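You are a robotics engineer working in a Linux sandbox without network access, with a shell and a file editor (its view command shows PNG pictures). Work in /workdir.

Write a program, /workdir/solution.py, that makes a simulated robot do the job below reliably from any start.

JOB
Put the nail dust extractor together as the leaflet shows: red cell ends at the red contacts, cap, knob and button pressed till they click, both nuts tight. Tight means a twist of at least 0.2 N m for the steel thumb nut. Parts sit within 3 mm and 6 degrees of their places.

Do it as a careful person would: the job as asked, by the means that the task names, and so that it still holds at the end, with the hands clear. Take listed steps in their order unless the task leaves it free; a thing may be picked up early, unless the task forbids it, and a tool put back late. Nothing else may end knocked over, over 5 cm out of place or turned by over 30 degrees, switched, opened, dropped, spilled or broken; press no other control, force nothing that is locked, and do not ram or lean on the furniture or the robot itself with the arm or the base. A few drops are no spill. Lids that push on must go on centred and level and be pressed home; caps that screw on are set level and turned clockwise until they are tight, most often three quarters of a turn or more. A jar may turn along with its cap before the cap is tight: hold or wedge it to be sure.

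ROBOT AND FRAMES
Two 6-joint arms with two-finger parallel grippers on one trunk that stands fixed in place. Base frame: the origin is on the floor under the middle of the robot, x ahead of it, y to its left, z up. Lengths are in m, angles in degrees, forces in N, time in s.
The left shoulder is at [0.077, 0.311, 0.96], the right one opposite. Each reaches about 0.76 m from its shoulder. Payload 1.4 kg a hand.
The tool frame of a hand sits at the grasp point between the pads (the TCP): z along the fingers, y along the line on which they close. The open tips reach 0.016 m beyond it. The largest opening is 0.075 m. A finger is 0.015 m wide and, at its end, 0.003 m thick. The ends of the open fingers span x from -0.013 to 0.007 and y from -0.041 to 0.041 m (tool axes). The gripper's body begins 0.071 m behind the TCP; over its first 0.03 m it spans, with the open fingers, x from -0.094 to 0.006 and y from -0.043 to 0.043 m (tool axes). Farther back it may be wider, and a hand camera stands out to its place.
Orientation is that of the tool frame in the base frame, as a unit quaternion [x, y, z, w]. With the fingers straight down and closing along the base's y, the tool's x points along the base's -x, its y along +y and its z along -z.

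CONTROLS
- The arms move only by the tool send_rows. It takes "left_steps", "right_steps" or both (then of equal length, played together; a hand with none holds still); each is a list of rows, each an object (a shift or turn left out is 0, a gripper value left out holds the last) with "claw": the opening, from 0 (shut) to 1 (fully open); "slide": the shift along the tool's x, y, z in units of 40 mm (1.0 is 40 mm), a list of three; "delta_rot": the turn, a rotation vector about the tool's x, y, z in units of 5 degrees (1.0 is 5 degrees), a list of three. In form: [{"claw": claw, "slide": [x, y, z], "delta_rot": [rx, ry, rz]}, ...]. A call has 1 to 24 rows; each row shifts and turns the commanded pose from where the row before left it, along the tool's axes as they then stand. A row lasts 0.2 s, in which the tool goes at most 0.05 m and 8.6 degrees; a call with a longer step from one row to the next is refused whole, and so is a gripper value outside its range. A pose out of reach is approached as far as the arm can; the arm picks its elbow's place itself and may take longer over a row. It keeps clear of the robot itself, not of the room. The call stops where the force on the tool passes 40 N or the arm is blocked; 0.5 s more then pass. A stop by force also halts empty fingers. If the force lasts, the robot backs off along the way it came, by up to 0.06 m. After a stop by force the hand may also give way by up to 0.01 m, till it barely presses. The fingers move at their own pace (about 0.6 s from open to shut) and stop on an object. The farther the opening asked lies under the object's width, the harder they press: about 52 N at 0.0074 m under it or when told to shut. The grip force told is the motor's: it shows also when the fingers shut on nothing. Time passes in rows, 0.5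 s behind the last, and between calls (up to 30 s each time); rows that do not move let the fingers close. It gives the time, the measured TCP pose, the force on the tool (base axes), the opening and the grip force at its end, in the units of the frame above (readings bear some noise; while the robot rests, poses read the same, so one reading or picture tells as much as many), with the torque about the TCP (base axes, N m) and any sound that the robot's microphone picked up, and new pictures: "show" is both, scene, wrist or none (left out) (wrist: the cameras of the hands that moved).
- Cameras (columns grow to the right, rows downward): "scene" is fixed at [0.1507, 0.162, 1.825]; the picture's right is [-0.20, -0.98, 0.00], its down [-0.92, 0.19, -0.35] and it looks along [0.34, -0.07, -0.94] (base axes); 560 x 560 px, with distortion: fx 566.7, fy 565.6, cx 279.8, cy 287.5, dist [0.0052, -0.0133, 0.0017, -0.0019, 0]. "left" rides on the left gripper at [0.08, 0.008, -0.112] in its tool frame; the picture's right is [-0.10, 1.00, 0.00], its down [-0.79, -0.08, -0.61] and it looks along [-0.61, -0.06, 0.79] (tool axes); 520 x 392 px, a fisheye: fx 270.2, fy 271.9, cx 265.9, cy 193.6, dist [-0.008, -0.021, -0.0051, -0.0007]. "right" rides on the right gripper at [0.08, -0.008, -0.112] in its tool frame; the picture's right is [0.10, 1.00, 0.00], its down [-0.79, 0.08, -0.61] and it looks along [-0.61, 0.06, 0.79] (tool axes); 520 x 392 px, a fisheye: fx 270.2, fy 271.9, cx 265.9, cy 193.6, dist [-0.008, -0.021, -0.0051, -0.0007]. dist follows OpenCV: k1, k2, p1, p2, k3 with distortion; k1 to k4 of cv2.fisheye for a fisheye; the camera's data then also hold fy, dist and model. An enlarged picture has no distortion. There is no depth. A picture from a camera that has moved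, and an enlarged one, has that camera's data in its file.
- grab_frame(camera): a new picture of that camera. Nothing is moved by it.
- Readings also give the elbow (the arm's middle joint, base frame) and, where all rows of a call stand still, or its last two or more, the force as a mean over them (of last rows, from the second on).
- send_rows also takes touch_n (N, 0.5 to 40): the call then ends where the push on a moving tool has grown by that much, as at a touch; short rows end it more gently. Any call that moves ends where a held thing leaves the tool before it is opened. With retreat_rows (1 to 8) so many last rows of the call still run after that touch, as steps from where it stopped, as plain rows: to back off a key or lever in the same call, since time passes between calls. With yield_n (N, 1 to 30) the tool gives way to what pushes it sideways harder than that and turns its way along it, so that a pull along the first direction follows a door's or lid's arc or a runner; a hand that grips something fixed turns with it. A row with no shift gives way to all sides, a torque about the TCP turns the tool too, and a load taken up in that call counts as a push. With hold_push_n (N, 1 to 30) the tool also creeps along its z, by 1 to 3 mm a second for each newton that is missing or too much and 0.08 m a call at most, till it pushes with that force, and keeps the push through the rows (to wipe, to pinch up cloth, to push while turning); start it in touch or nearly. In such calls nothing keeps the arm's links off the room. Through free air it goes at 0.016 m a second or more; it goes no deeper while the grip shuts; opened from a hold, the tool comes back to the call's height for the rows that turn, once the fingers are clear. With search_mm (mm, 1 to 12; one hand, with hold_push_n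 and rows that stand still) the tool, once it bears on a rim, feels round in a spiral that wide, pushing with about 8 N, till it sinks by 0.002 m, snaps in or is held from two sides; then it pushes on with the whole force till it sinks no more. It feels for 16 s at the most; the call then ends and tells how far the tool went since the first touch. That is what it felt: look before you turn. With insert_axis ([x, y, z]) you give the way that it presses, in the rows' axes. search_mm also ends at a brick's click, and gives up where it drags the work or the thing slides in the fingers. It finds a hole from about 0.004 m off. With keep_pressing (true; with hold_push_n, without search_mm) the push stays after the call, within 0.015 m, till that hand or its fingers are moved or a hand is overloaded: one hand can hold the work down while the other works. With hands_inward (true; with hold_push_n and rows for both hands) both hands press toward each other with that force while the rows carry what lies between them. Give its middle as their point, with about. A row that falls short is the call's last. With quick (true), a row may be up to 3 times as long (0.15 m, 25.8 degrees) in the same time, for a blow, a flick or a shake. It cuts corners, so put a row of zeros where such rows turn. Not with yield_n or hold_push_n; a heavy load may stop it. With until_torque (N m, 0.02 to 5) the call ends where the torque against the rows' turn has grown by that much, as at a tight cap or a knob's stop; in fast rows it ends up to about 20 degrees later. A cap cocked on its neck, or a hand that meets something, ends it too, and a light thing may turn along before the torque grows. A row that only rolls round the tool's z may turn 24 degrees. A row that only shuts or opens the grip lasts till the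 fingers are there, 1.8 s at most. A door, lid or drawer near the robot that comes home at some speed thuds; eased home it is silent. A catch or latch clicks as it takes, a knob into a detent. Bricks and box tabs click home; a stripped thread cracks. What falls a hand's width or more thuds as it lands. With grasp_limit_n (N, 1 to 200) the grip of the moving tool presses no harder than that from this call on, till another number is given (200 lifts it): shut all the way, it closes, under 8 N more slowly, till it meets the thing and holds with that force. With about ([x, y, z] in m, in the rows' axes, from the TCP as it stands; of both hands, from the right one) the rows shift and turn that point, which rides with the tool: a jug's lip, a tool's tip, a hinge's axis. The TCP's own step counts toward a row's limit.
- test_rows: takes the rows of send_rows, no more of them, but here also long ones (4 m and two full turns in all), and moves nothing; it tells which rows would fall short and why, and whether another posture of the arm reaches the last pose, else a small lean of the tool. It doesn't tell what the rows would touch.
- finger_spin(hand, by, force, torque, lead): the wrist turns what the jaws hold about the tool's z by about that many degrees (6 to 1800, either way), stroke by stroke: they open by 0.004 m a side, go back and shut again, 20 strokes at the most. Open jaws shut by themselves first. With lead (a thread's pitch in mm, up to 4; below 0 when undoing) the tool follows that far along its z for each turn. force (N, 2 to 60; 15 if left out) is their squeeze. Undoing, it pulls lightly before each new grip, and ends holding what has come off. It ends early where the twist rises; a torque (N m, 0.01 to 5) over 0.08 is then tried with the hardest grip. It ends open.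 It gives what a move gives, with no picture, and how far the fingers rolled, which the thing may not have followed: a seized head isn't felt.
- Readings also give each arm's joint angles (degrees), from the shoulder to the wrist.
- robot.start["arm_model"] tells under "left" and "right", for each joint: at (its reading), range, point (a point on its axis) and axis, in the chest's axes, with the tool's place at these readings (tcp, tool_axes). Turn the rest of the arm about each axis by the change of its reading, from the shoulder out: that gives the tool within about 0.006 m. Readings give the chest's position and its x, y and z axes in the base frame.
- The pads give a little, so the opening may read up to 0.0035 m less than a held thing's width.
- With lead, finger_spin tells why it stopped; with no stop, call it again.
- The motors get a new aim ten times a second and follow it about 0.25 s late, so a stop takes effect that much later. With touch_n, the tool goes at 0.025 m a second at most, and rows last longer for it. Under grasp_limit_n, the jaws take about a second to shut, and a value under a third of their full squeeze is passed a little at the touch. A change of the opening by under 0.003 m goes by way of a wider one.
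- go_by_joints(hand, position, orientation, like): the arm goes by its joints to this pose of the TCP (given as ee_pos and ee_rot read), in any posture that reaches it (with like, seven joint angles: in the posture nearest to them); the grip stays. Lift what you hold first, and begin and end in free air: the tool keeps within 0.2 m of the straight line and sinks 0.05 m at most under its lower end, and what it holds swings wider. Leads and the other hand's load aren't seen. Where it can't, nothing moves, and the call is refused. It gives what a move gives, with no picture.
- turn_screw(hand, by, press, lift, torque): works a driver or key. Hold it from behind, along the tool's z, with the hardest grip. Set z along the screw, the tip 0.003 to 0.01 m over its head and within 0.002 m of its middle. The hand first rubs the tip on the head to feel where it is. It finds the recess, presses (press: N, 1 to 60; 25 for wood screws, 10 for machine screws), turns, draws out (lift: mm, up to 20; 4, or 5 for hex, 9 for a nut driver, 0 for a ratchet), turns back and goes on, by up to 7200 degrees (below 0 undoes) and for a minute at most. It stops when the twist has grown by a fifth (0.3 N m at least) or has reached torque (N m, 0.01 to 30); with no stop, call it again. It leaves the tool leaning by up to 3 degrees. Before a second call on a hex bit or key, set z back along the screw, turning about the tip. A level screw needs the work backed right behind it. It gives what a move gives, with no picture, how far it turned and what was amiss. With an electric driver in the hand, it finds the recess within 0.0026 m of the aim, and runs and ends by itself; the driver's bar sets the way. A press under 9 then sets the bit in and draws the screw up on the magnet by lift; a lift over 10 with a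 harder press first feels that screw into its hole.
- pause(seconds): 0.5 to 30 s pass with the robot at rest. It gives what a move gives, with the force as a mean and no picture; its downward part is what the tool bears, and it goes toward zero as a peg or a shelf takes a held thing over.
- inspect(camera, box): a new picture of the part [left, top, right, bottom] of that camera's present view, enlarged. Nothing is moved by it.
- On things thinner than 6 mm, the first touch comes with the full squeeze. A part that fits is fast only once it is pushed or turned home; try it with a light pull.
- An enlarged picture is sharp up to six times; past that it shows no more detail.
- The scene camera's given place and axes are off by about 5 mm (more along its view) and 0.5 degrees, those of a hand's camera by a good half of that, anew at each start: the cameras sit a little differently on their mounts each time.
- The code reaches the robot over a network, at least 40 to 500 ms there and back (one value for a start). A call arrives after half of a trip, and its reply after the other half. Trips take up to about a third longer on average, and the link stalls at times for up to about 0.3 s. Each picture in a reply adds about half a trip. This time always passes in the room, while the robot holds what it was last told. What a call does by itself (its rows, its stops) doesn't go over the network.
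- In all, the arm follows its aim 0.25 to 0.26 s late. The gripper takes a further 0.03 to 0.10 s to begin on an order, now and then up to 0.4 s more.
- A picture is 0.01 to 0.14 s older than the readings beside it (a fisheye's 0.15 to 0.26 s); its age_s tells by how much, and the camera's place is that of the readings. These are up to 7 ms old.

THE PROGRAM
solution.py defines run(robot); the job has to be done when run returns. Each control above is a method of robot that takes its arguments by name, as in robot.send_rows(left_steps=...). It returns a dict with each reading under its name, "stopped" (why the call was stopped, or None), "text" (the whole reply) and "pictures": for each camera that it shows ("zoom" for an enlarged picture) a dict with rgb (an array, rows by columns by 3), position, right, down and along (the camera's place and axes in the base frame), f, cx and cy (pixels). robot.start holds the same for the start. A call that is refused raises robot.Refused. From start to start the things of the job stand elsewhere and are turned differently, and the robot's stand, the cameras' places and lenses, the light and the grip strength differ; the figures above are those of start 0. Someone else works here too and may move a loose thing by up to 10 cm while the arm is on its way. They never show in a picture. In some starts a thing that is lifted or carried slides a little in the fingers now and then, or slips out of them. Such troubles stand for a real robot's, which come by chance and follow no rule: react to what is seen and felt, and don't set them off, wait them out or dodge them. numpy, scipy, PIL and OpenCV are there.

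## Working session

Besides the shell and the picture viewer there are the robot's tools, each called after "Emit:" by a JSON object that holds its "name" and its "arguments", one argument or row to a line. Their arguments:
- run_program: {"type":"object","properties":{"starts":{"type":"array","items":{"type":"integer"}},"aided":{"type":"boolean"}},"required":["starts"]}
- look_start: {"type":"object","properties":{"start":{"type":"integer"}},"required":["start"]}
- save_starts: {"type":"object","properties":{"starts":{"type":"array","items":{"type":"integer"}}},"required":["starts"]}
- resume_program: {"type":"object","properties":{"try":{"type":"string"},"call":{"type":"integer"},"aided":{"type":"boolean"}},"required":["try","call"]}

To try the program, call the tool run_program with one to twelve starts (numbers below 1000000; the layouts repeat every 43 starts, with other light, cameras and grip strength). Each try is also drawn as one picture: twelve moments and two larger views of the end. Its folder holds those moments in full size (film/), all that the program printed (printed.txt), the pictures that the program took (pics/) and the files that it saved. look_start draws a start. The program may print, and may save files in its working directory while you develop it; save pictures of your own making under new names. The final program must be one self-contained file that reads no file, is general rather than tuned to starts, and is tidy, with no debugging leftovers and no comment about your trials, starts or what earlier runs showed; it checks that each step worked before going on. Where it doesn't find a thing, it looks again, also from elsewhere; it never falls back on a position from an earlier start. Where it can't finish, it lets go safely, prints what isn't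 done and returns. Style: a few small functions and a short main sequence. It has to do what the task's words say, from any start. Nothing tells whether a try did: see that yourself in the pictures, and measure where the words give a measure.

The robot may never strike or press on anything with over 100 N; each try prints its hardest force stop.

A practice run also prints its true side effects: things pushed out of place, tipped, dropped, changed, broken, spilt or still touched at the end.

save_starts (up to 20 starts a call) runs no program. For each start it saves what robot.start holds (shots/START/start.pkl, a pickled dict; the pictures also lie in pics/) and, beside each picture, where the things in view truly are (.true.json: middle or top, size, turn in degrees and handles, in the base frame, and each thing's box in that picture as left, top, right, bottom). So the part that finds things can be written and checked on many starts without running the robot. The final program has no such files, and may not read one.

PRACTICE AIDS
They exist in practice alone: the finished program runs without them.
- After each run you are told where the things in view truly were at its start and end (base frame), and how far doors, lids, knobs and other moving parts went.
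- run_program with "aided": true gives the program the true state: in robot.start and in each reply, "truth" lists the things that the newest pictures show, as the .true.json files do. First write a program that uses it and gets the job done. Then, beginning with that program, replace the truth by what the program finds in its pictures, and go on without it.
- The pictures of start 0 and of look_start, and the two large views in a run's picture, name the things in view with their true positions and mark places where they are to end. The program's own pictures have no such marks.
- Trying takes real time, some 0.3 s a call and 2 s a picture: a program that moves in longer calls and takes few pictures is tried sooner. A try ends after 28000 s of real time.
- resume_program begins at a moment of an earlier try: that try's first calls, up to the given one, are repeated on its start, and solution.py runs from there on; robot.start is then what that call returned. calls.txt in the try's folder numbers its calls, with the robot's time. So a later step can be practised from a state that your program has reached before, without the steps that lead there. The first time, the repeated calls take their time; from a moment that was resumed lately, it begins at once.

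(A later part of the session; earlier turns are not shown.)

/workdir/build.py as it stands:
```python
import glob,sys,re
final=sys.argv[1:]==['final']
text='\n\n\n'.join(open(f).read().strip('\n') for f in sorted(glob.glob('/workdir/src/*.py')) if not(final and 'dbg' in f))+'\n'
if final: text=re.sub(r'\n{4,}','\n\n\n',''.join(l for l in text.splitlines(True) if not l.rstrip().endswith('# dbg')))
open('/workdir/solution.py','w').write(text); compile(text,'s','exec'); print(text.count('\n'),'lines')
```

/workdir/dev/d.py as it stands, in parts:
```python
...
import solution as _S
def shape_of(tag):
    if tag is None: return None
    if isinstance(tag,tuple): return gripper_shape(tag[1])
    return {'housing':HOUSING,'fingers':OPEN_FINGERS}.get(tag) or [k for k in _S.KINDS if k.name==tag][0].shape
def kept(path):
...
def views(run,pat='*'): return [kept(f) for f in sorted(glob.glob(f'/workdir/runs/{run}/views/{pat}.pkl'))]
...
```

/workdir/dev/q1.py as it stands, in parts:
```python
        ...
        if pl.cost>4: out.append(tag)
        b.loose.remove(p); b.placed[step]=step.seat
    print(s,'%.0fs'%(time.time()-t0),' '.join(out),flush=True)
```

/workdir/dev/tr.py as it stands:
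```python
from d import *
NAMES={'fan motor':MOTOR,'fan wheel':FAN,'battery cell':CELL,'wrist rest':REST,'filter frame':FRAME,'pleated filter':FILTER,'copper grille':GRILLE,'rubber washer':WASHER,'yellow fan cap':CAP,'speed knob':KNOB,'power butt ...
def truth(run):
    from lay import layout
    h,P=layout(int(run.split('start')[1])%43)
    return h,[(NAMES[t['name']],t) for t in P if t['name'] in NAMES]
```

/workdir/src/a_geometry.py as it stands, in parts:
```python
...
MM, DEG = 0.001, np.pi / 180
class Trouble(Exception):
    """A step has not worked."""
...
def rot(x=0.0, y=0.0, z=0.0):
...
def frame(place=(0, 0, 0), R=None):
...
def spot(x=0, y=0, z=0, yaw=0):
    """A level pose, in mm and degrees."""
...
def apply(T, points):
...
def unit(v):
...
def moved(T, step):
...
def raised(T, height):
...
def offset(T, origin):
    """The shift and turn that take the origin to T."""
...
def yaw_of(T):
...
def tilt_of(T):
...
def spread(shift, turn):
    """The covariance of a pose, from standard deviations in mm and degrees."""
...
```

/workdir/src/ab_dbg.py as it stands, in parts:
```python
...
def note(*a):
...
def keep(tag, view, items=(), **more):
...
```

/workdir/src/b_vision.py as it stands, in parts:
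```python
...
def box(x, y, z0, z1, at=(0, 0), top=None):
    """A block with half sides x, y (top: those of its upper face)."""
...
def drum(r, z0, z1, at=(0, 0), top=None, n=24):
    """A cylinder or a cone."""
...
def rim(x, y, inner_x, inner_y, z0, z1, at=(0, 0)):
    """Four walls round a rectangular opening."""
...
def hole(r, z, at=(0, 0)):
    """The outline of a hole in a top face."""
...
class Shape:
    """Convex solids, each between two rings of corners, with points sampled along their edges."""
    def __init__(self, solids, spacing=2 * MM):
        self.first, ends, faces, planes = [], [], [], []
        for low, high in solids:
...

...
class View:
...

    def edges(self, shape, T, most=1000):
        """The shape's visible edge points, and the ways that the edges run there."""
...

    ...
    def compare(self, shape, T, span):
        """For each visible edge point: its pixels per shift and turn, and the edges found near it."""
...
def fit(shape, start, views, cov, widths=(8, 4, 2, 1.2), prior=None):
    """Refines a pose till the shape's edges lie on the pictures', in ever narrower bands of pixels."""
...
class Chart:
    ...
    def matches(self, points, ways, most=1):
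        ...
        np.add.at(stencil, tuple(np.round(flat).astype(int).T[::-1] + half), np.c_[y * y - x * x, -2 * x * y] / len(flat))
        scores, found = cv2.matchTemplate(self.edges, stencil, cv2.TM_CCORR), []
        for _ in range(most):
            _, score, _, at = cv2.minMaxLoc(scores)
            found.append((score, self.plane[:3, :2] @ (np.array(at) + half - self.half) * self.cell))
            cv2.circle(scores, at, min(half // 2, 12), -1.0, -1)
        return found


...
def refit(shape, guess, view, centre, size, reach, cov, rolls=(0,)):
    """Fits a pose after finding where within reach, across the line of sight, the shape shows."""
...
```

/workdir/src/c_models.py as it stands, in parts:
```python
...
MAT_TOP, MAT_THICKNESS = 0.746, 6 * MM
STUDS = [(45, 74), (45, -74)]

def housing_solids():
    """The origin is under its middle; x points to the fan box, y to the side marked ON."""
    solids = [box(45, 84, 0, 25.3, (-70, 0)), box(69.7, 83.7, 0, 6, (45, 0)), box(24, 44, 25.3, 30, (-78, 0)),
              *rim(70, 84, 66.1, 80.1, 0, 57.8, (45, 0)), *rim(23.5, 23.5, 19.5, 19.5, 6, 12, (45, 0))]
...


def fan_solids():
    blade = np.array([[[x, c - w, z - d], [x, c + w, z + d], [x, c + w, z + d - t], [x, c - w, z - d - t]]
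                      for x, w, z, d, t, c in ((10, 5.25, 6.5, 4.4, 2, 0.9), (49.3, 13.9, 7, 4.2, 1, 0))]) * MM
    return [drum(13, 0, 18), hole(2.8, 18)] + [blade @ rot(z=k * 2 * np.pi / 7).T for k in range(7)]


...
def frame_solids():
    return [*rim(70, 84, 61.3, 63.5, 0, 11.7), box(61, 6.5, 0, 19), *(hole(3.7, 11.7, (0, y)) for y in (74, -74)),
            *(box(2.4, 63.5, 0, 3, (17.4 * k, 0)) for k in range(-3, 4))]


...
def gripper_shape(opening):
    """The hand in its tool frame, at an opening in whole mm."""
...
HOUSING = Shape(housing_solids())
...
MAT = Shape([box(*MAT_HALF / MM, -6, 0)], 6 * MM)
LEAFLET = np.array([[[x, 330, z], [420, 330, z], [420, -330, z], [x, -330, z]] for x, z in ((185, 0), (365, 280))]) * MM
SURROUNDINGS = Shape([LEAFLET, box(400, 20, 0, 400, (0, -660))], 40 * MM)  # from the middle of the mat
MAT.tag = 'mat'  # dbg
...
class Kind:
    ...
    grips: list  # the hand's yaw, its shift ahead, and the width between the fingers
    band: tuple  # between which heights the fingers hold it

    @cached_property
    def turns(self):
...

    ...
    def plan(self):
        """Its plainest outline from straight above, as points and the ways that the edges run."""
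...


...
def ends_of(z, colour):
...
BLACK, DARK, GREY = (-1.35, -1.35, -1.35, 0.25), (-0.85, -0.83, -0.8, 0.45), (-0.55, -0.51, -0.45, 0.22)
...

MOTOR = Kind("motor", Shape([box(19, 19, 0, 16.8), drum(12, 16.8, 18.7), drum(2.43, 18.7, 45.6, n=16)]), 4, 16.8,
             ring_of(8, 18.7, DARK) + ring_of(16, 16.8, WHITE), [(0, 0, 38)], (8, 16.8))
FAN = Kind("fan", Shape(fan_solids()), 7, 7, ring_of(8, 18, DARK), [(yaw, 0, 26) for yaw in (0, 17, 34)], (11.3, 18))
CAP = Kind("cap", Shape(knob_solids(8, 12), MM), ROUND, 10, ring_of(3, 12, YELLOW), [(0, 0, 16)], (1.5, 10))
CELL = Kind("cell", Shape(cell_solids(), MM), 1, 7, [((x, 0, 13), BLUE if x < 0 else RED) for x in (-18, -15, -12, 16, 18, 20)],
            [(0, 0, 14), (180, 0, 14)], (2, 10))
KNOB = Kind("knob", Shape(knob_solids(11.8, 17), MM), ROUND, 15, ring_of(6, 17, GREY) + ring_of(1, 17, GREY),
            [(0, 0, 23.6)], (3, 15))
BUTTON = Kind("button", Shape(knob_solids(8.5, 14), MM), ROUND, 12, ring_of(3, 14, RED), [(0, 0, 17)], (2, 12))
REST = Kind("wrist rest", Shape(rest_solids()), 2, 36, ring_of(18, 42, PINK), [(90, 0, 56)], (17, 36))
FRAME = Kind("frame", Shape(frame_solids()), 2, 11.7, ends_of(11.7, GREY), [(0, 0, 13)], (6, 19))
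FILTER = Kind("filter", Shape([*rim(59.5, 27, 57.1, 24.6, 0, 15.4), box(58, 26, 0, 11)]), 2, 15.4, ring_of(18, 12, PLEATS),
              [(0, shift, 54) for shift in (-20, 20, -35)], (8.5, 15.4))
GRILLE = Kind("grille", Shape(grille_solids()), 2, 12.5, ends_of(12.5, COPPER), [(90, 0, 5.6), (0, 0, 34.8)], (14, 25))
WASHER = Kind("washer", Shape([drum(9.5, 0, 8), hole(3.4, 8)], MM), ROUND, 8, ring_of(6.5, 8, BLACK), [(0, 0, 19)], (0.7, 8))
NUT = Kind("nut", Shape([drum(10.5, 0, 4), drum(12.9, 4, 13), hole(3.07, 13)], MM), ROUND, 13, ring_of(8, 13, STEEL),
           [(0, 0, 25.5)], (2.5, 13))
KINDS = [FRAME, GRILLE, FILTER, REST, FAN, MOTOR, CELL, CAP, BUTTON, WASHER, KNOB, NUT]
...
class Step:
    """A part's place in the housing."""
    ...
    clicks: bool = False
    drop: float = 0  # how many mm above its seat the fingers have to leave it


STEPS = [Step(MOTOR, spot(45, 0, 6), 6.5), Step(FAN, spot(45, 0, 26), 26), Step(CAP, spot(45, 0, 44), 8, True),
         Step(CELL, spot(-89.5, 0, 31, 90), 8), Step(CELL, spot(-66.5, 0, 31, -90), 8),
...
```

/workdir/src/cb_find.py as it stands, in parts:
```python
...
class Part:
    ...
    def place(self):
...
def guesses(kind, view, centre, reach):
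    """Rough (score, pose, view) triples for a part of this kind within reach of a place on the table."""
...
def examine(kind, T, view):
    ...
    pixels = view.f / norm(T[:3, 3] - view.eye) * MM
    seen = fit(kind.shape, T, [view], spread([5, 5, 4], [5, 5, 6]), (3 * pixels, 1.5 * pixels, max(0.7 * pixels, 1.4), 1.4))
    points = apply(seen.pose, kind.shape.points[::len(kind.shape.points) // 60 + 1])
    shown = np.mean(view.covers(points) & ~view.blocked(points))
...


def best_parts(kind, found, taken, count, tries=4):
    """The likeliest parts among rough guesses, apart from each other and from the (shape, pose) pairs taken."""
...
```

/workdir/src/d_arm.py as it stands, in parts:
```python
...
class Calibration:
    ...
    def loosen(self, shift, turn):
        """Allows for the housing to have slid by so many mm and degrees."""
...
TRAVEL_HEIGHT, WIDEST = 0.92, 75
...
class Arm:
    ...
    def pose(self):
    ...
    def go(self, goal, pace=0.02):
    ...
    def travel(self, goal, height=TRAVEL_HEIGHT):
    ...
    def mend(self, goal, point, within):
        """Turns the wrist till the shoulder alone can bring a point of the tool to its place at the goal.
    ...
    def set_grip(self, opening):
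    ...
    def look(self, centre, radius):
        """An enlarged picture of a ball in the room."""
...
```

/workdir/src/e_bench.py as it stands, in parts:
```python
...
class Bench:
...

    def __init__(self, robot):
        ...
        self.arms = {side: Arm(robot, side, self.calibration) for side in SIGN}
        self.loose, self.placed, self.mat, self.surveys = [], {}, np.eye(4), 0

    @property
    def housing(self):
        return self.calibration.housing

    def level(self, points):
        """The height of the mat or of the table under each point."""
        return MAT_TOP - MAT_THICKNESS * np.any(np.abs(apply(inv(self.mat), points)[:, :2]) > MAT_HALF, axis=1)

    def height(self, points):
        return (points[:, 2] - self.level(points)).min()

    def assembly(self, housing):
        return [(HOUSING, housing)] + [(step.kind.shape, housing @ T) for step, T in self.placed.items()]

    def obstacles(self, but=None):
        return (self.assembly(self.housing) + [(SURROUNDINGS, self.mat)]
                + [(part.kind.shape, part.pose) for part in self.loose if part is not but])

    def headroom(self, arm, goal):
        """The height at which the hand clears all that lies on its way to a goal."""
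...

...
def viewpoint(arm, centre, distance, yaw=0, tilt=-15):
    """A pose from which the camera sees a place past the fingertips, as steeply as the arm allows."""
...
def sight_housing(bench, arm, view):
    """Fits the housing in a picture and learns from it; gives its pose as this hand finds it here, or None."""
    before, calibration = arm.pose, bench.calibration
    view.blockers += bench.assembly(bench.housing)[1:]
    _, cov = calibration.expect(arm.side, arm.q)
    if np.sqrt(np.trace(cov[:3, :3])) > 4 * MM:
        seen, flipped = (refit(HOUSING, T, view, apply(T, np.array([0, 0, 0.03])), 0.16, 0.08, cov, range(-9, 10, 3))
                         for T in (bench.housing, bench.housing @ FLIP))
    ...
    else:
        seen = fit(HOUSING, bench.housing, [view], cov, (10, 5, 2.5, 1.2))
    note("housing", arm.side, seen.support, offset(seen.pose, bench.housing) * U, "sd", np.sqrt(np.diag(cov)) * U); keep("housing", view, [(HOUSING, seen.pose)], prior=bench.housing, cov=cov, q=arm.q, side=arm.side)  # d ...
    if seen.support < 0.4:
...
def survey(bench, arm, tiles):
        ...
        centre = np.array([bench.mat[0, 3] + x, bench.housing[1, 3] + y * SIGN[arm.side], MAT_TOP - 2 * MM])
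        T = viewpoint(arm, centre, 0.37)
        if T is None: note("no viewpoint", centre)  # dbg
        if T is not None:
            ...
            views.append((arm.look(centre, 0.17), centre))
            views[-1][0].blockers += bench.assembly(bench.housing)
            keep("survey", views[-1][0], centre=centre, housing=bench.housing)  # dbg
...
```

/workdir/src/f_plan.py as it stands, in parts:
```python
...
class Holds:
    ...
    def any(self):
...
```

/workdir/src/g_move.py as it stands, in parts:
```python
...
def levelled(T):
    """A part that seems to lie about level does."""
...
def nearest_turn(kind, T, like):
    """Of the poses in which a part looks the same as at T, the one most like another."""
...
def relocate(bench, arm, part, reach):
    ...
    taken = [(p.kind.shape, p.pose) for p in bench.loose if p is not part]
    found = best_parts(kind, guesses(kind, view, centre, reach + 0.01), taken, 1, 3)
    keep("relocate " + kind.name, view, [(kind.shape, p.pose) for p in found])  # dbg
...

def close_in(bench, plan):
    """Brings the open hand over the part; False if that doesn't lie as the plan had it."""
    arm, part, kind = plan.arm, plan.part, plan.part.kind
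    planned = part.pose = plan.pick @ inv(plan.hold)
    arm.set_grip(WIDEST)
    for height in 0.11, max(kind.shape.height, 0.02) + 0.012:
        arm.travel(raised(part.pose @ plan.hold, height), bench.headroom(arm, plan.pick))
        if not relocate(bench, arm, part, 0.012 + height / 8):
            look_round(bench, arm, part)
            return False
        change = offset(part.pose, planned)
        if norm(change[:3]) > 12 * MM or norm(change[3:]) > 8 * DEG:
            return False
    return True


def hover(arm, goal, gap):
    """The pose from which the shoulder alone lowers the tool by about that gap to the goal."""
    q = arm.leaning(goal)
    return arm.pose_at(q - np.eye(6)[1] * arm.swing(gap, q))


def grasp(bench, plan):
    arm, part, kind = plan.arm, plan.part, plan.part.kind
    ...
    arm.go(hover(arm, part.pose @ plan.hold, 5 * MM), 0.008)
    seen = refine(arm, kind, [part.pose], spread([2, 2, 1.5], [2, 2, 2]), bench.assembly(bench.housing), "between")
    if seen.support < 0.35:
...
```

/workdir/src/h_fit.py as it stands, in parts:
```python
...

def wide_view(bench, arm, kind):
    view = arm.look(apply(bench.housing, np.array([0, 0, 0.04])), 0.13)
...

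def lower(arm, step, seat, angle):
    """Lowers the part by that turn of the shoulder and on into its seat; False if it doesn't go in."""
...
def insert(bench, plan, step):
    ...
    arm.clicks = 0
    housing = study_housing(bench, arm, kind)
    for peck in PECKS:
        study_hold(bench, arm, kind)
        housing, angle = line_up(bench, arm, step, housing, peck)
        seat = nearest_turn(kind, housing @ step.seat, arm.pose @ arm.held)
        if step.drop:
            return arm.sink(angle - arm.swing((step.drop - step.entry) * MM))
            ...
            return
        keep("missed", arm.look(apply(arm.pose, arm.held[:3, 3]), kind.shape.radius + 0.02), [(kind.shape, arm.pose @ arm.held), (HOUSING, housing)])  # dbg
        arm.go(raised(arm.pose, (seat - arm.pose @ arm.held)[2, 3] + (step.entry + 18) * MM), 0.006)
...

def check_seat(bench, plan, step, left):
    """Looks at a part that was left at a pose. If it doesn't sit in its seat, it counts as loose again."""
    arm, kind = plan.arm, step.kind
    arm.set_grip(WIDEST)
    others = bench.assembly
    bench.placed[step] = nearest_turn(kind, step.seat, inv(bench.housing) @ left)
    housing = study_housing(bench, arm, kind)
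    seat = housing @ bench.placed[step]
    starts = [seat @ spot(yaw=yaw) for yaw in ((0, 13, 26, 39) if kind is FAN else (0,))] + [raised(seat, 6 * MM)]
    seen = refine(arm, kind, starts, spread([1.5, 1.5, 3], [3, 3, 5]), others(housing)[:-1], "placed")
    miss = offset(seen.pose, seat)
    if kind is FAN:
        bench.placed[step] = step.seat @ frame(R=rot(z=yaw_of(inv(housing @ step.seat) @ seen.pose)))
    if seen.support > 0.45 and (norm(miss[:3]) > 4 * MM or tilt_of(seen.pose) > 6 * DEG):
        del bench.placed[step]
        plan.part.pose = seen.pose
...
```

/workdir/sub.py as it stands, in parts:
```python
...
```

```bash
cd /workdir/dev && cat > ba.py <<'E'
from d import *
from scipy.spatial import cKDTree
def adjust(make,p0,data,fixed=(),spacing=2*MM,iters=4,sd=1.0):
    p=dict(p0); names=[n for n in p if n not in fixed]; poses=[T for _,T in data]
    for it in range(iters):
        sh=Shape(make(**p),spacing); tree=cKDTree(sh.points); D=[]
        for n in names:
            for e in (1e-3,-1e-3):
                o=Shape(make(**{**p,n:p[n]+e}),spacing)
                if len(o.points)==len(sh.points) and np.abs(o.points-sh.points).max()<1e-5: break
            else: o=sh; print('unstable',n)
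            D.append((o.points-sh.points)/e)
        D=np.array(D); H=np.eye(len(names))/sd**2; g=-np.array([p[n]-p0[n] for n in names])/sd**2; sup=[]
        for i,(v,_) in enumerate(data):
            mmpx=v.f/norm(poses[i][:3,3]-v.eye)*MM; w=max(1.3,(0.5 if it<2 else 0.25)*mmpx)
            f=fit(sh,poses[i],[v],spread(3,2),(2*w,w,w)); poses[i]=T=f.pose; sup.append(f.support)
            c=v.compare(sh,T,int(2.5*w+3))
            if c is None or f.support<0.35: continue
            J,pl,st=c; idx=tree.query(apply(inv(T),v.edges(sh,T)[0]))[1]
            Jp=np.einsum('nj,knj->nk',J[:,:3],D[:,idx]@T[:3,:3].T)
            vo=st*np.exp(-.5*(pl/w)**2); tot=vo.sum(1)+1e-9; W=tot/(tot+.25)/(w*w*max(2,len(J)/120)); r=(vo*pl).sum(1)/tot
            A=(J.T*W)@J+inv(spread(3,2)); B=(J.T*W)@Jp
            H+=(Jp.T*W)@Jp-B.T@np.linalg.solve(A,B); g+=(Jp.T*W)@r-B.T@np.linalg.solve(A,(J.T*W)@r)
        dp=np.linalg.solve(H,g)*1.3
        for n,x in zip(names,dp): p[n]+=x
        print(it,'support %.3f'%np.mean(sup),end='; ',flush=True)
    s=np.sqrt(np.diag(inv(H))); print(len(data),'views\n',' '.join('%s %.2f(%.2f)'%(n,p[n],x) for n,x in zip(names,s)))
    return p
def collect(runs,pat,tag,least=.45,step=1):
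    out=[]
    for run in runs:
        for k in views(run,pat):
            for sh,T in k['items'][:1]:
                if getattr(sh,'tag',None)==tag and fit(sh,T,[k['view']],spread(1,1),(1.5,)).support>least: out.append((k['view'],T))
    return out[::step]
E
cat > ba1.py <<'E'
from ba import *
def make(x0,cy,cz,wx0,x1,wy,wz,t,fl,px,py,pz,so,si,sz,sy,sx,sr,st,pr,gx,gy,gr,gt,kx,ky,kz,cx,cw,cl,cyy,ct,ox,ow,zb):
    solids=[box((wx0-x0)/2,cy,zb,cz,((wx0+x0)/2,0)),box((x1-wx0)/2-.3,wy-.3,zb,fl,((x1+wx0)/2,0)),box(px,py,cz,pz,(gx,0)),
      *rim((x1-wx0)/2,wy,(x1-wx0)/2-t,wy-t,zb,wz,((x1+wx0)/2,0)),*rim(so,so,si,si,fl,sz,(sx,0))]
    for s in (1,-1):
        stud=(sx,sy*s)
        solids+=[drum(pr,fl,wz,stud,n=16),drum(sr,wz,st-1,stud,n=16),drum(sr,st-1,st,stud,2,16),drum(gr,cz,gt,(gx,gy*s),n=16),box(kx,3.5,pz,kz,(gx,ky*s))]
        solids+=[box(cw,cl,pz,ct,(gx+x,cyy*s)) for x in (-cx,cx)]
        solids+=[box(ow,3.5,pz,kz,(gx+x,ky*s)) for x in (-ox,ox)]
        solids+=[box(2,2.08,13.8,43.8,(x+10*k,(wy-1.95)*s)) for x in (-8,68) for k in range(4)]
    return solids
p0=dict(x0=-115,cy=84,cz=25.3,wx0=-25,x1=115,wy=84,wz=57.8,t=3.9,fl=6,px=24,py=44,pz=30,so=23.5,si=19.5,sz=12,sy=74,sx=45,sr=2.95,st=104,pr=7,gx=-78,gy=69,gr=2.8,gt=35,kx=4,ky=16.5,kz=38,cx=11.5,cw=6,cl=2.7,cyy=28.3,ct=41,ox=20.5,ow=1.5,zb=0)
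data=[]
for run in ['014_start13','014_start9','014_start19','012_start10','012_start16']+['010_start%d'%s for s in (0,12,17,4,5)]:
    d=[(v,T) for v,T in collect([run],'0[0-9][0-9]_housing','housing')+collect([run],'0[0-9][0-9]_seat*','housing') if not any(getattr(s,'tag',0) in('frame','wrist rest','grille') for s,_ in v.blockers)]
    data+=d[:18]
adjust(make,p0,data,fixed=('x0','x1','cy','zb'),iters=5)
E
timeout 570 python ba1.py
```

```text
unstable gx
0 support 0.648; 1 support 0.651; 2 support 0.652; 3 support 0.652; 4 support 0.652; 146 views
 cz 24.12(0.11) wx0 -25.11(0.03) wy 84.05(0.02) wz 57.40(0.09) t 3.70(0.02) fl 5.45(0.14) px 24.01(0.03) py 43.87(0.04) pz 29.55(0.12) so 23.44(0.03) si 19.96(0.04) sz 12.04(0.12) sy 74.15(0.03) sx 45.01(0.04) sr 2.72(0.03) st 103.84(0.13) pr 7.09(0.03) gx -78.13(0.03) gy 69.27(0.07) gr 2.65(0.04) gt 34.61(0.21) kx 3.85(0.05) ky 16.54(0.04) kz 37.28(0.14) cx 11.53(0.03) cw 6.03(0.03) cl 2.57(0.04) cyy 28.40(0.04) ct 40.40(0.14) ox 20.92(0.03) ow 1.70(0.03)
```

```bash
cd /workdir && python - <<'E'
from sub import sub
s=open('src/c_models.py').read()
a=s.index("    solids = [box(45, 84, 0, 25.3"); b=s.index("def fan_solids")
s=s[:a]+'''    solids = [box(45, 84, 0, 24.5, (-70, 0)), box(69.7, 83.7, 0, 5.9, (45, 0)), box(24, 43.9, 24.5, 30, (-78.1, 0)),
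              *rim(70.05, 84.05, 66.35, 80.35, 0, 57.8, (44.95, 0)), *rim(23.45, 23.45, 20, 20, 5.9, 12.4, (45, 0))]
    for s in (1, -1):
        stud = (45, 74.1 * s)
        solids += [drum(7.1, 5.9, 57.8, stud, n=16), drum(2.75, 57.8, 103.2, stud, n=16), drum(2.75, 103.2, 104.2, stud, 2, 16),
                   drum(2.65, 24.5, 35, (-78.1, 69.2 * s), n=16)]
        solids += [box(6, 2.6, 30, 40.8, (x, 28.4 * s)) for x in (-89.6, -66.6)]
        solids += [box(half, 3.5, 30, 37.7, (x, 16.5 * s)) for x, half in ((-99, 1.7), (-78.1, 3.85), (-57.2, 1.7))]
        solids += [box(2, 2, 14.2, 44.2, (x + 10 * k, 82.2 * s)) for x in (-8, 68) for k in range(4)]
    return solids


'''+s[b:]
s=s.replace('''SURROUNDINGS = Shape([LEAFLET, box(400, 20, 0, 400, (0, -660))], 40 * MM)  # from the middle of the mat''','''SURROUNDINGS = [Shape([solid], 40 * MM) for solid in (LEAFLET, box(400, 20, 0, 400, (0, -660)))]  # from the mat's middle''')
open('src/c_models.py','w').write(s)
sub('e_bench.py','[(SURROUNDINGS, self.mat)]','[(shape, self.mat) for shape in SURROUNDINGS]')
E
python build.py; cd dev; cat > ba2.py <<'E'
from ba import *
RUNS=['014_start13','014_start9','014_start19','012_start10','012_start16']
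def get(tag,n=24,least=.5):
    d=[]
    for pat in ('*_held_','*_between_','*_above_','*_relocate_'):
        d+=[(v,T) for v,T in collect(RUNS,pat+tag.replace(' ','_'),tag,least)[:10] if norm(v.eye-T[:3,3])<.27]
    print('##',tag); return d[:n]
which=sys.argv[1]
if which=='a':
    adjust(lambda w,h,r,d,s,t:[box(w,w,0,h),drum(r,h,d),drum(s,d,t,n=16)],dict(w=19,h=16.8,r=12,d=18.7,s=2.43,t=45.6),get('motor'),('w',))
    kn=lambda r,h,c,k:[drum(r,0,h-c),drum(r,h-c,h,top=r-k)]
    for tag,r,h in (('cap',8,12),('knob',11.8,17),('button',8.5,14)): adjust(kn,dict(r=r,h=h,c=2.1,k=2.1),get(tag,least=.55),('r',),MM)
    adjust(lambda r,h,o:[drum(r,0,h),hole(o,h)],dict(r=9.5,h=8,o=3.4),get('washer'),('r',),MM)
    adjust(lambda b,k,r,h,o:[drum(b,0,k),drum(r,k,h),hole(o,h)],dict(b=10.5,k=4,r=12.9,h=13,o=3.07),get('nut',least=.6),('r',),MM)
    adjust(lambda r,a,m,b:[s[...,[2,0,1]]+[0,0,7*MM] for s in (drum(r,a,m),drum(r,m,b))],dict(r=7,a=-24.3,m=11.3,b=23.7),get('cell'),('a','r'),MM)
else:
    adjust(lambda x,y,ix,iy,h,f:[*rim(x,y,ix,iy,0,h),box(58,26,0,f)],dict(x=59.5,y=27,ix=57.1,iy=24.6,h=15.4,f=11),get('filter',least=.66),('y','f'))
    adjust(lambda x,y,ix,iy,h,by,bh,hr,hy,sw,sh,sp:[*rim(x,y,ix,iy,0,h),box(61,by,0,bh),*(hole(hr,h,(0,k*hy)) for k in (1,-1)),*(box(sw,iy,0,sh,(sp*k,0)) for k in range(-3,4))],
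      dict(x=70,y=84,ix=61.3,iy=63.5,h=11.7,by=6.5,bh=19,hr=3.7,hy=74,sw=2.4,sh=3,sp=17.4),get('frame',least=.42),('y',))
    def fan(R,H,o,w0,z0,d0,t0,c0,x1,w1,z1,d1,t1):
        blade=np.array([[[x,c-w,z-d],[x,c+w,z+d],[x,c+w,z+d-t],[x,c-w,z-d-t]] for x,w,z,d,t,c in ((10,w0,z0,d0,t0,c0),(x1,w1,z1,d1,t1,0))])*MM
        return [drum(R,0,H),hole(o,H)]+[blade@rot(z=k*2*np.pi/7).T for k in range(7)]
    adjust(fan,dict(R=13,H=18,o=2.8,w0=5.25,z0=6.5,d0=4.4,t0=2,c0=.9,x1=49.3,w1=13.9,z1=7,d1=4.2,t1=1),get('fan'),('x1','H'))
E
(python ba2.py a > /tmp/a.txt 2>&1 &); timeout 500 python ba2.py b > /tmp/b.txt 2>&1; sleep 10; cat /tmp/a.txt /tmp/b.txt | sed -E 's/[012] support [0-9.]+; //g' | cut -c1-260
```

```text
1551 lines
## motor
3 support 0.659; 11 views
 h 16.80(0.08) r 12.00(0.02) d 18.70(0.08) s 2.45(0.02) t 44.28(0.13)
## cap
3 support 0.698; 24 views
 h 12.09(0.07) c 2.14(0.03) k 1.96(0.02)
## knob
3 support 0.671; 6 views
 h 16.96(0.13) c 2.15(0.05) k 1.92(0.03)
## button
3 support 0.725; 14 views
 h 14.29(0.12) c 2.20(0.05) k 1.96(0.02)
## washer
3 support 0.675; 15 views
 h 8.02(0.08) o 3.45(0.03)
## nut
3 support 0.665; 2 views
 b 10.38(0.44) k 3.73(0.62) h 13.10(0.61) o 3.07(0.06)
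## cell
3 support 0.728; 18 views
 m 11.39(0.07) b 23.74(0.09)
## filter
3 support 0.717; 12 views
 x 59.09(0.16) ix 56.55(0.16) iy 24.84(0.03) h 15.38(0.13)
## frame
3 support 0.559; 11 views
 x 70.06(0.12) ix 61.39(0.14) iy 63.52(0.10) h 10.92(0.13) by 6.32(0.08) bh 17.73(0.38) hr 3.70(0.15) hy 74.00(0.21) sw 3.05(0.05) sh 1.51(0.12) sp 17.79(0.04)
## fan
3 support 0.647; 12 views
 R 13.07(0.04) o 2.86(0.05) w0 5.64(0.09) z0 6.72(0.21) d0 4.36(0.20) t0 0.02(0.17) c0 0.89(0.09) w1 13.76(0.04) z1 6.13(0.12) d1 3.72(0.08) t1 0.06(0.09)
```

```bash
cd /workdir && python - <<'E'
from sub import sub
sub('c_models.py',"((10, 5.25, 6.5, 4.4, 2, 0.9), (49.3, 13.9, 7, 4.2, 1, 0))","((10, 5.6, 6.7, 4.4, 0.6, 0.9), (49.3, 13.8, 6.3, 3.75, 0.4, 0))")
sub('c_models.py',"[drum(13, 0, 18), hole(2.8, 18)]","[drum(13.05, 0, 18), hole(2.85, 18)]")
sub('c_models.py','''    return [*rim(70, 84, 61.3, 63.5, 0, 11.7), box(61, 6.5, 0, 19), *(hole(3.7, 11.7, (0, y)) for y in (74, -74)),
            *(box(2.4, 63.5, 0, 3, (17.4 * k, 0)) for k in range(-3, 4))]''','''    return [*rim(70, 84, 61.4, 63.5, 0.7, 11.9), box(61, 6.3, 0.7, 18.8), *(hole(3.7, 11.9, (0, y)) for y in (74, -74)),
            *(box(3, 63.5, 0.7, 2.7, (17.8 * k, 0)) for k in range(-3, 4))]''')
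sub('c_models.py','2, 11.7, ends_of(11.7, GREY)','2, 11.9, ends_of(11.9, GREY)')
sub('c_models.py','rim(59.5, 27, 57.1, 24.6, 0, 15.4)','rim(59.2, 27, 56.7, 24.8, 0, 15.4)')
sub('c_models.py','drum(2.43, 18.7, 45.6, n=16)]','drum(2.45, 18.7, 44.4, n=16)]')
sub('c_models.py','''    band: tuple  # between which heights the fingers hold it
''','''    band: tuple  # between which heights the fingers hold it
    slides: tuple = (0,)  # shifts along its length at which it looks much the same
''')
sub('c_models.py',"(8.5, 15.4))","(8.5, 15.4), (0, 11, -11, 22, -22, 33, -33))")
sub('c_models.py','''    drop: float = 0  # how many mm above its seat the fingers have to leave it
''','''    drop: float = 0  # how many mm above its seat the fingers have to leave it
    guide: Shape = None  # what guides it, where that has play in the housing
''')
s=open('src/c_models.py').read()
a=s.index('STEPS = [')
s=s[:a]+'''def set_at(shape, T):
    return [apply(T, solid) for solid in shape.solids]


def stud_top(stud, low):
    return Shape([drum(2.75, low, 103.2, stud, n=16), drum(2.75, 103.2, 104.2, stud, 2, 16)], MM)


STEPS = [Step(MOTOR, spot(45, 0, 6), 6.5),
         Step(FAN, spot(45, 0, 26), 25.5, guide=Shape(set_at(MOTOR.shape, spot(45, 0, 6)))),
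         Step(CAP, spot(45, 0, 44), 7.5, True, guide=Shape([drum(13.05, 38, 44, (45, 0)), drum(2.45, 44, 50.4, (45, 0), n=16)], MM)),
         Step(CELL, spot(-89.6, 0, 31, 90), 8), Step(CELL, spot(-66.6, 0, 31, -90), 8),
         Step(KNOB, spot(-78.1, -69.2, 26.2), 9, True), Step(BUTTON, spot(-78.1, 69.2, 26.2), 9, True),
         Step(REST, spot(-78.1, 0, 25), 5), Step(FRAME, spot(45, 0, 58), 46),
         *(Step(FILTER, spot(45, y, 61.3), 8.7, drop=9.5, guide=Shape(set_at(FRAME.shape, spot(45, 0, 58)))) for y in (35, -35)),
         Step(GRILLE, spot(45, 0, 70), 34),
         *(Step(WASHER, spot(*stud, 82.5), 21.5, guide=stud_top(stud, 83)) for stud in STUDS),
         *(Step(NUT, spot(*stud, 90.5), 13.5, guide=stud_top(stud, 91)) for stud in STUDS)]
for i, st in enumerate(STEPS): st.guide and setattr(st.guide, 'tag', ('guide', i))  # dbg
'''
s=s.replace("STUDS = [(45, 74), (45, -74)]","STUDS = [(45, 74.1), (45, -74.1)]")
open('src/c_models.py','w').write(s)
sub('b_vision.py','''        self.first, ends, faces, planes = [], [], [], []''','''        self.solids, self.first, ends, faces, planes = solids, [], [], [], []''')
sub('b_vision.py','''        scores, found = cv2.matchTemplate(self.edges, stencil, cv2.TM_CCORR), []
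        for _ in range(most):
            _, score, _, at = cv2.minMaxLoc(scores)
            found.append((score, self.plane[:3, :2] @ (np.array(at) + half - self.half) * self.cell))
            cv2.circle(scores, at, min(half // 2, 12), -1.0, -1)
        return found
''','''        scores = cv2.matchTemplate(self.edges, stencil, cv2.TM_CCORR)
        v, u = np.nonzero(scores == cv2.dilate(scores, np.ones((9, 9))))
        return [(scores[v[i], u[i]], self.plane[:3, :2] @ (np.array([u[i], v[i]]) + half - self.half) * self.cell)
                for i in np.argsort(-scores[v, u])[:most]]
''')
sub('b_vision.py','def edges(self, shape, T, most=1000):','def edges(self, shape, T, most=1400):')
sub('cb_find.py','''    seen = fit(kind.shape, T, [view], spread([5, 5, 4], [5, 5, 6]), (3 * pixels, 1.5 * pixels, max(0.7 * pixels, 1.4), 1.4))
''','''    seen = max((fit(kind.shape, T @ spot(slide), [view], spread([5, 5, 4], [5, 5, 6]),
                    (3 * pixels, 1.5 * pixels, max(0.7 * pixels, 1.4), 1.4)) for slide in kind.slides), key=lambda f: f.support)
''')
s=open('src/e_bench.py').read()
a=s.index('    def assembly(self, housing):'); b=s.index('    def headroom')
s=s[:a]+'''    @property
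    def assembly(self):
        return self.shape, self.housing

    def obstacles(self, but=None):
        return ([self.assembly] + [(shape, self.mat) for shape in SURROUNDINGS]
                + [(part.kind.shape, part.pose) for part in self.loose if part is not but])

    def add(self, step, T):
        """Notes that a part now sits in the housing."""
        self.placed.append(step)
        self.shape = Shape(self.shape.solids + set_at(step.kind.shape, T))
        self.shape.tag = ('solids', self.shape.solids)  # dbg

'''+s[b:]
s=s.replace("self.loose, self.placed, self.mat, self.surveys = [], {}, np.eye(4), 0","self.loose, self.placed, self.shape, self.mat, self.surveys = [], [], HOUSING, np.eye(4), 0")
s=s.replace("    view.blockers += bench.assembly(bench.housing)[1:]\n","")
s=s.replace("(refit(HOUSING, T, view,","(refit(bench.shape, T, view,").replace("seen = fit(HOUSING, bench.housing, [view], cov, (10","seen = fit(bench.shape, bench.housing, [view], cov, (10")
s=s.replace('keep("housing", view, [(HOUSING,','keep("housing", view, [(bench.shape,')
s=s.replace("views[-1][0].blockers += bench.assembly(bench.housing)","views[-1][0].blockers.append(bench.assembly)")
s=s.replace('''        T = viewpoint(arm, centre, 0.37)
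        if T is None: note''','''        while (T := viewpoint(arm, centre, 0.37)) is None and centre[0] < 0.32:
            centre[0] += 0.02
        if T is None: note''')
open('src/e_bench.py','w').write(s)

s=open('src/g_move.py').read()
s=s.replace("    view.blockers += bench.assembly(bench.housing)\n","    view.blockers.append(bench.assembly)\n")
s=s.replace("guesses(kind, view, centre, reach + 0.01), taken, 1, 3)","[(1.0, part.pose, view)] + guesses(kind, view, centre, reach + 0.01), taken, 1, 4)")
s=s.replace("bench.assembly(bench.housing), \"between\")","[bench.assembly], \"between\")")
a=s.index('def close_in('); b=s.index('def hover(')
s=s[:a]+'''def close_in(bench, plan):
    """Brings the open hand over the part; False if that doesn't lie as the plan had it."""
    arm, part, kind = plan.arm, plan.part, plan.part.kind
    planned = part.pose = plan.pick @ inv(plan.hold)

    def as_planned():
        change = offset(part.pose, planned)
        return norm(change[:3]) < 10 * MM and norm(change[3:]) < 7 * DEG

    arm.set_grip(WIDEST)
    arm.travel(raised(plan.pick, 0.1), bench.headroom(arm, plan.pick))
    found = relocate(bench, arm, part, 0.025)
    if found and as_planned():
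        arm.go(raised(part.pose @ plan.hold, max(kind.shape.height, 0.02) + 0.012))
        seen = refine(arm, kind, [part.pose], spread(2.5, 3), [bench.assembly], "above")
        found = seen.support > 0.4
        part.pose = levelled(seen.pose) if found else part.pose
    if not found:
        look_round(bench, arm, part)
    return found and as_planned()


'''+s[b:]
open('src/g_move.py','w').write(s)

s=open('src/h_fit.py').read()
a=s.index('def wide_view('); b=s.index('def lower(')
s=s[:a]+'''def wide_view(bench, arm, blocker):
    view = arm.look(apply(bench.housing, np.array([0, 0, 0.04])), 0.13)
    view.blockers.append(blocker)
    return view


def study_housing(bench, arm, blocker):
    """The housing's pose as this hand finds it here, even if it has been moved."""
    view = wide_view(bench, arm, blocker)
    housing = sight_housing(bench, arm, view)
    if housing is None:
        bench.calibration.loosen(40, 8)
        housing = sight_housing(bench, arm, view)
    if housing is None:
        raise Trouble("the housing is not seen")
    return housing


def study_seat(bench, arm, step, housing):
    """Finds the seat in a picture of the whole housing and a close one."""
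    wide = wide_view(bench, arm, (step.kind.shape, arm.pose @ arm.held))
    close = arm.look(raised(housing @ step.seat, step.entry * MM / 2)[:3, 3], step.kind.shape.radius + 0.025)
    close.blockers = wide.blockers
    seen = fit(bench.shape, housing, [wide, close], spread(2, 0.3), (7, 3.5, 2, 1.3))
    note("seat", seen.support, offset(seen.pose @ step.seat, housing @ step.seat) * U); keep("seat wide", wide, [(bench.shape, seen.pose)]); first = seen.pose  # dbg
    if step.guide:
        seen = fit(step.guide, seen.pose, [close], spread([0.7, 0.7, 0.05], [0.02, 0.02, 0.3]), (5, 2.5, 1.5))
        note("guide", seen.support, offset(seen.pose @ step.seat, first @ step.seat) * U)  # dbg
    keep("seat", close, [(step.guide or bench.shape, seen.pose), (step.kind.shape, arm.pose @ arm.held)])  # dbg
    return nearest_turn(step.kind, seen.pose @ step.seat, arm.pose @ arm.held)


def line_up(bench, arm, step, housing, peck):
    """Brings the part to just over its seat; gives that and the shoulder's turn down to the entry."""
    seat = nearest_turn(step.kind, housing @ step.seat, arm.pose @ arm.held)
    sight = unit((seat - arm.pose @ arm.mount)[:3, 3] * [1, 1, 0])
    shift = frame((peck[0] * sight + peck[1] * np.cross([0, 0, 1], sight) + [0, 0, step.entry]) * MM)
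    arm.go(hover(arm, shift @ seat @ inv(arm.held), 7 * MM), 0.008)
    for _ in range(3):
        seat, before = study_seat(bench, arm, step, housing), arm.q
        angle = arm.mend(shift @ seat @ inv(arm.held), arm.held[:3, 3], 0.5 * MM)
        if arm.q is before:
            break
    return seat, angle


'''+s[b:]
s=s.replace('''    housing = study_housing(bench, arm, kind)
    for peck in PECKS:
        study_hold(bench, arm, kind)
        housing, angle = line_up(bench, arm, step, housing, peck)
        seat = nearest_turn(kind, housing @ step.seat, arm.pose @ arm.held)
''','''    for peck in PECKS:
        study_hold(bench, arm, kind)
        housing = study_housing(bench, arm, (kind.shape, arm.pose @ arm.held))
        seat, angle = line_up(bench, arm, step, housing, peck)
''')
s=s.replace("[(kind.shape, arm.pose @ arm.held), (HOUSING, housing)])","[(kind.shape, arm.pose @ arm.held), (bench.shape, housing)])")
a=s.index('def check_seat(')
s=s[:a]+'''def check_seat(bench, plan, step, left):
    """Looks at a part that was left at a pose. If it doesn't sit in its seat, it counts as loose again."""
    arm, kind = plan.arm, step.kind
    arm.set_grip(WIDEST)
    housing = study_housing(bench, arm, (kind.shape, left))
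    seat = nearest_turn(kind, housing @ step.seat, left)
    starts = [seat @ spot(yaw=yaw) for yaw in ((0, 13, 26, 39) if kind is FAN else (0,))] + [raised(seat, 6 * MM)]
    seen = refine(arm, kind, starts, spread([1.5, 1.5, 3], [3, 3, 5]), [(bench.shape, housing)], "placed")
    if seen.support > 0.45 and (norm(offset(seen.pose, seat)[:3]) > 4 * MM or tilt_of(seen.pose) > 6 * DEG):
        plan.part.pose = seen.pose
        bench.loose.append(plan.part)
    else:
        turned = seen.pose if kind is FAN else seat
        bench.add(step, step.seat @ frame(R=rot(z=yaw_of(inv(housing @ step.seat) @ turned))))
'''
open('src/h_fit.py','w').write(s)
E
python - <<'E'
s=open('/workdir/dev/d.py').read()
s=s.replace("    if isinstance(tag,tuple): return gripper_shape(tag[1])\n","    if isinstance(tag,tuple): return gripper_shape(tag[1]) if tag[0]=='gripper' else STEPS[tag[1]].guide if tag[0]=='guide' else _sol(tag[1])\n    if tag=='mat': return MAT\n")
s=s.replace("def shape_of(","_C={}\ndef _sol(x):\n    k=(len(x),float(x[-1].sum()))\n    if k not in _C: _C[k]=Shape(x); _C[k].tag='assembly'\n    return _C[k]\ndef shape_of(")
open('/workdir/dev/d.py','w').write(s)
s=open('/workdir/dev/q1.py').read()
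s=s.replace("b.placed[step]=step.seat","b.add(step,step.seat)")
open('/workdir/dev/q1.py','w').write(s)
E
python build.py; cat dev/f1.py
```

```text
1574 lines
from tr import *
for s in map(int,sys.argv[1:]):
    run='010_start%d'%s; V=views(run,'*survey'); t0=time.process_time(); H=V[-1]['housing']
    for half in (V[:len(V)//2],V[len(V)//2:]):
        w=np.median([np.percentile(v['view'].tone.reshape(-1,3),90,axis=0) for v in half],0)
        for v in half: v['view'].white=w
    h,P=truth(run); shift=H[:2,3]-h['centre'][:2]; taken=[(HOUSING,H),(SURROUNDINGS,frame(H[:3,3]))][:1]; line=''
    for k in KINDS:
        n=sum(st.kind is k for st in STEPS)
        ps=best_parts(k,[g for v in V for g in guesses(k,v['view'],np.r_[v['centre'][:2],.744],.19)],taken,n+1,5+4*n)
        taken+=[(k.shape,p.pose) for p in ps[:n]]
        def tag(p):
            d,nn=min((norm(p.place[:2]-shift-t['centre'][:2]),kk.name) for kk,t in P)
            return '' if nn==k.name and d<.015 else (nn[:2] if d<.03 else '?')
        line+='%s '%k.name[:4]+','.join('%d%s'%(p.score*100,tag(p)) for p in ps)+' '
    print(s,'%.0fs'%(time.process_time()-t0),line)
```

```bash
cd /workdir/dev && cat > f1.py <<'E'
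from tr import *
for run in sys.argv[1:]:
    V=views(run,'0[012]?_survey'); t0=time.process_time(); H=V[-1]['housing']
    for half in (V[:len(V)//2],V[len(V)//2:]):
        w=np.median([np.log(np.percentile(v['view'].smooth,90,axis=(0,1))) for v in half],0)
        for v in half: v['view'].white=w; v['view'].blockers=v['view'].blockers[:1]+[(HOUSING,H)]
    h,P=truth(run); shift=H[:2,3]-h['centre'][:2]; taken=[(HOUSING,H)]; line=''
    for k in KINDS:
        n=sum(st.kind is k for st in STEPS)
        ps=best_parts(k,[g for v in V for g in guesses(k,v['view'],np.r_[v['centre'][:2],.744],.19)],taken,n+1,4+4*n)
        taken+=[(k.shape,p.pose) for p in ps[:n]]
        def tag(p):
            d,nn=min((norm(p.place[:2]-shift-t['centre'][:2]),kk.name) for kk,t in P)
            return '' if nn==k.name and d<.012 else (nn[:2] if d<.04 else '?')
        line+='%s '%k.name[:3]+','.join('%d%s'%(p.score*100,tag(p)) for p in ps)+' '
    print(run[4:],'%.0fs'%(time.process_time()-t0),line,flush=True)
E
(python f1.py 014_start9 014_start13 014_start19 010_start0 010_start10 > /tmp/a.txt 2>&1 &); timeout 550 python f1.py 010_start12 010_start16 010_start17 010_start4 010_start5 > /tmp/b.txt 2>&1; sleep 8; cat /tmp/a.txt /tmp/b.txt
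```

```text
start9 21s fra 65 gri 71 fil 70,61,44? wri 70 fan 67 mot 65 cel 66,66 cap 68 but 66 was 70,69 kno 64,49wa nut 78,78? 
start13 26s fra 63 gri 70 fil 72,71,48? wri 67,44? fan 70 mot 65 cel 68,65 cap 67 but 73 was 69,64,46kn kno 63,47? nut 78,69? 
start19 27s fra 61 gri 69 fil 73,72,46? wri 61,43? fan 66 mot 66 cel 67,57 cap 64 but 69 was 70,68 kno 66,53nu nut 77?,77 
start0 28s fra 65fr gri 69 fil 72,72,48? wri 61wr fan 68 mot 64,44? cel 64,59 cap 65ca but 70 was 70,64 kno 67,46? nut 72?,72 
start10 18s fra 65 gri 69 fil 76,72fi,51? wri 60 fan 61 mot 74 cel 63,51 cap 77 but 56 was 70wa,68wa kno 70 nut 78,77? 
start12 26s fra 63 gri 70 fil 73,70fi,55? wri 67 fan 68 mot 65mo cel 67,64 cap 72 but 69 was 73,70 kno 64,44nu nut 76?,75 
start16 23s fra 63 gri 69 fil 74,69,48? wri 61 fan 69 mot 64 cel 67,61 cap 70 but 50 was 72,60 kno 63,42nu nut 78,78? 
start17 27s fra 62 gri 68 fil 73,62,54? wri 62 fan 68 mot 66 cel 59,48 cap 68 but 70 was 70,68,45? kno 65,47nu nut 65 
start4 26s fra 67 gri 65 fil 69,69,48wa wri 69 fan 72 mot 62 cel 62,57 cap 69 but 71 was 68,66,46? kno 71 nut 78 
start5 23s fra 65 gri 59 fil 71fi,60,49? wri 62wr,42? fan 63fa mot 68 cel 61ce,58 cap 66 but 71 was 73 kno 66,43nu nut 75?,67 
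```

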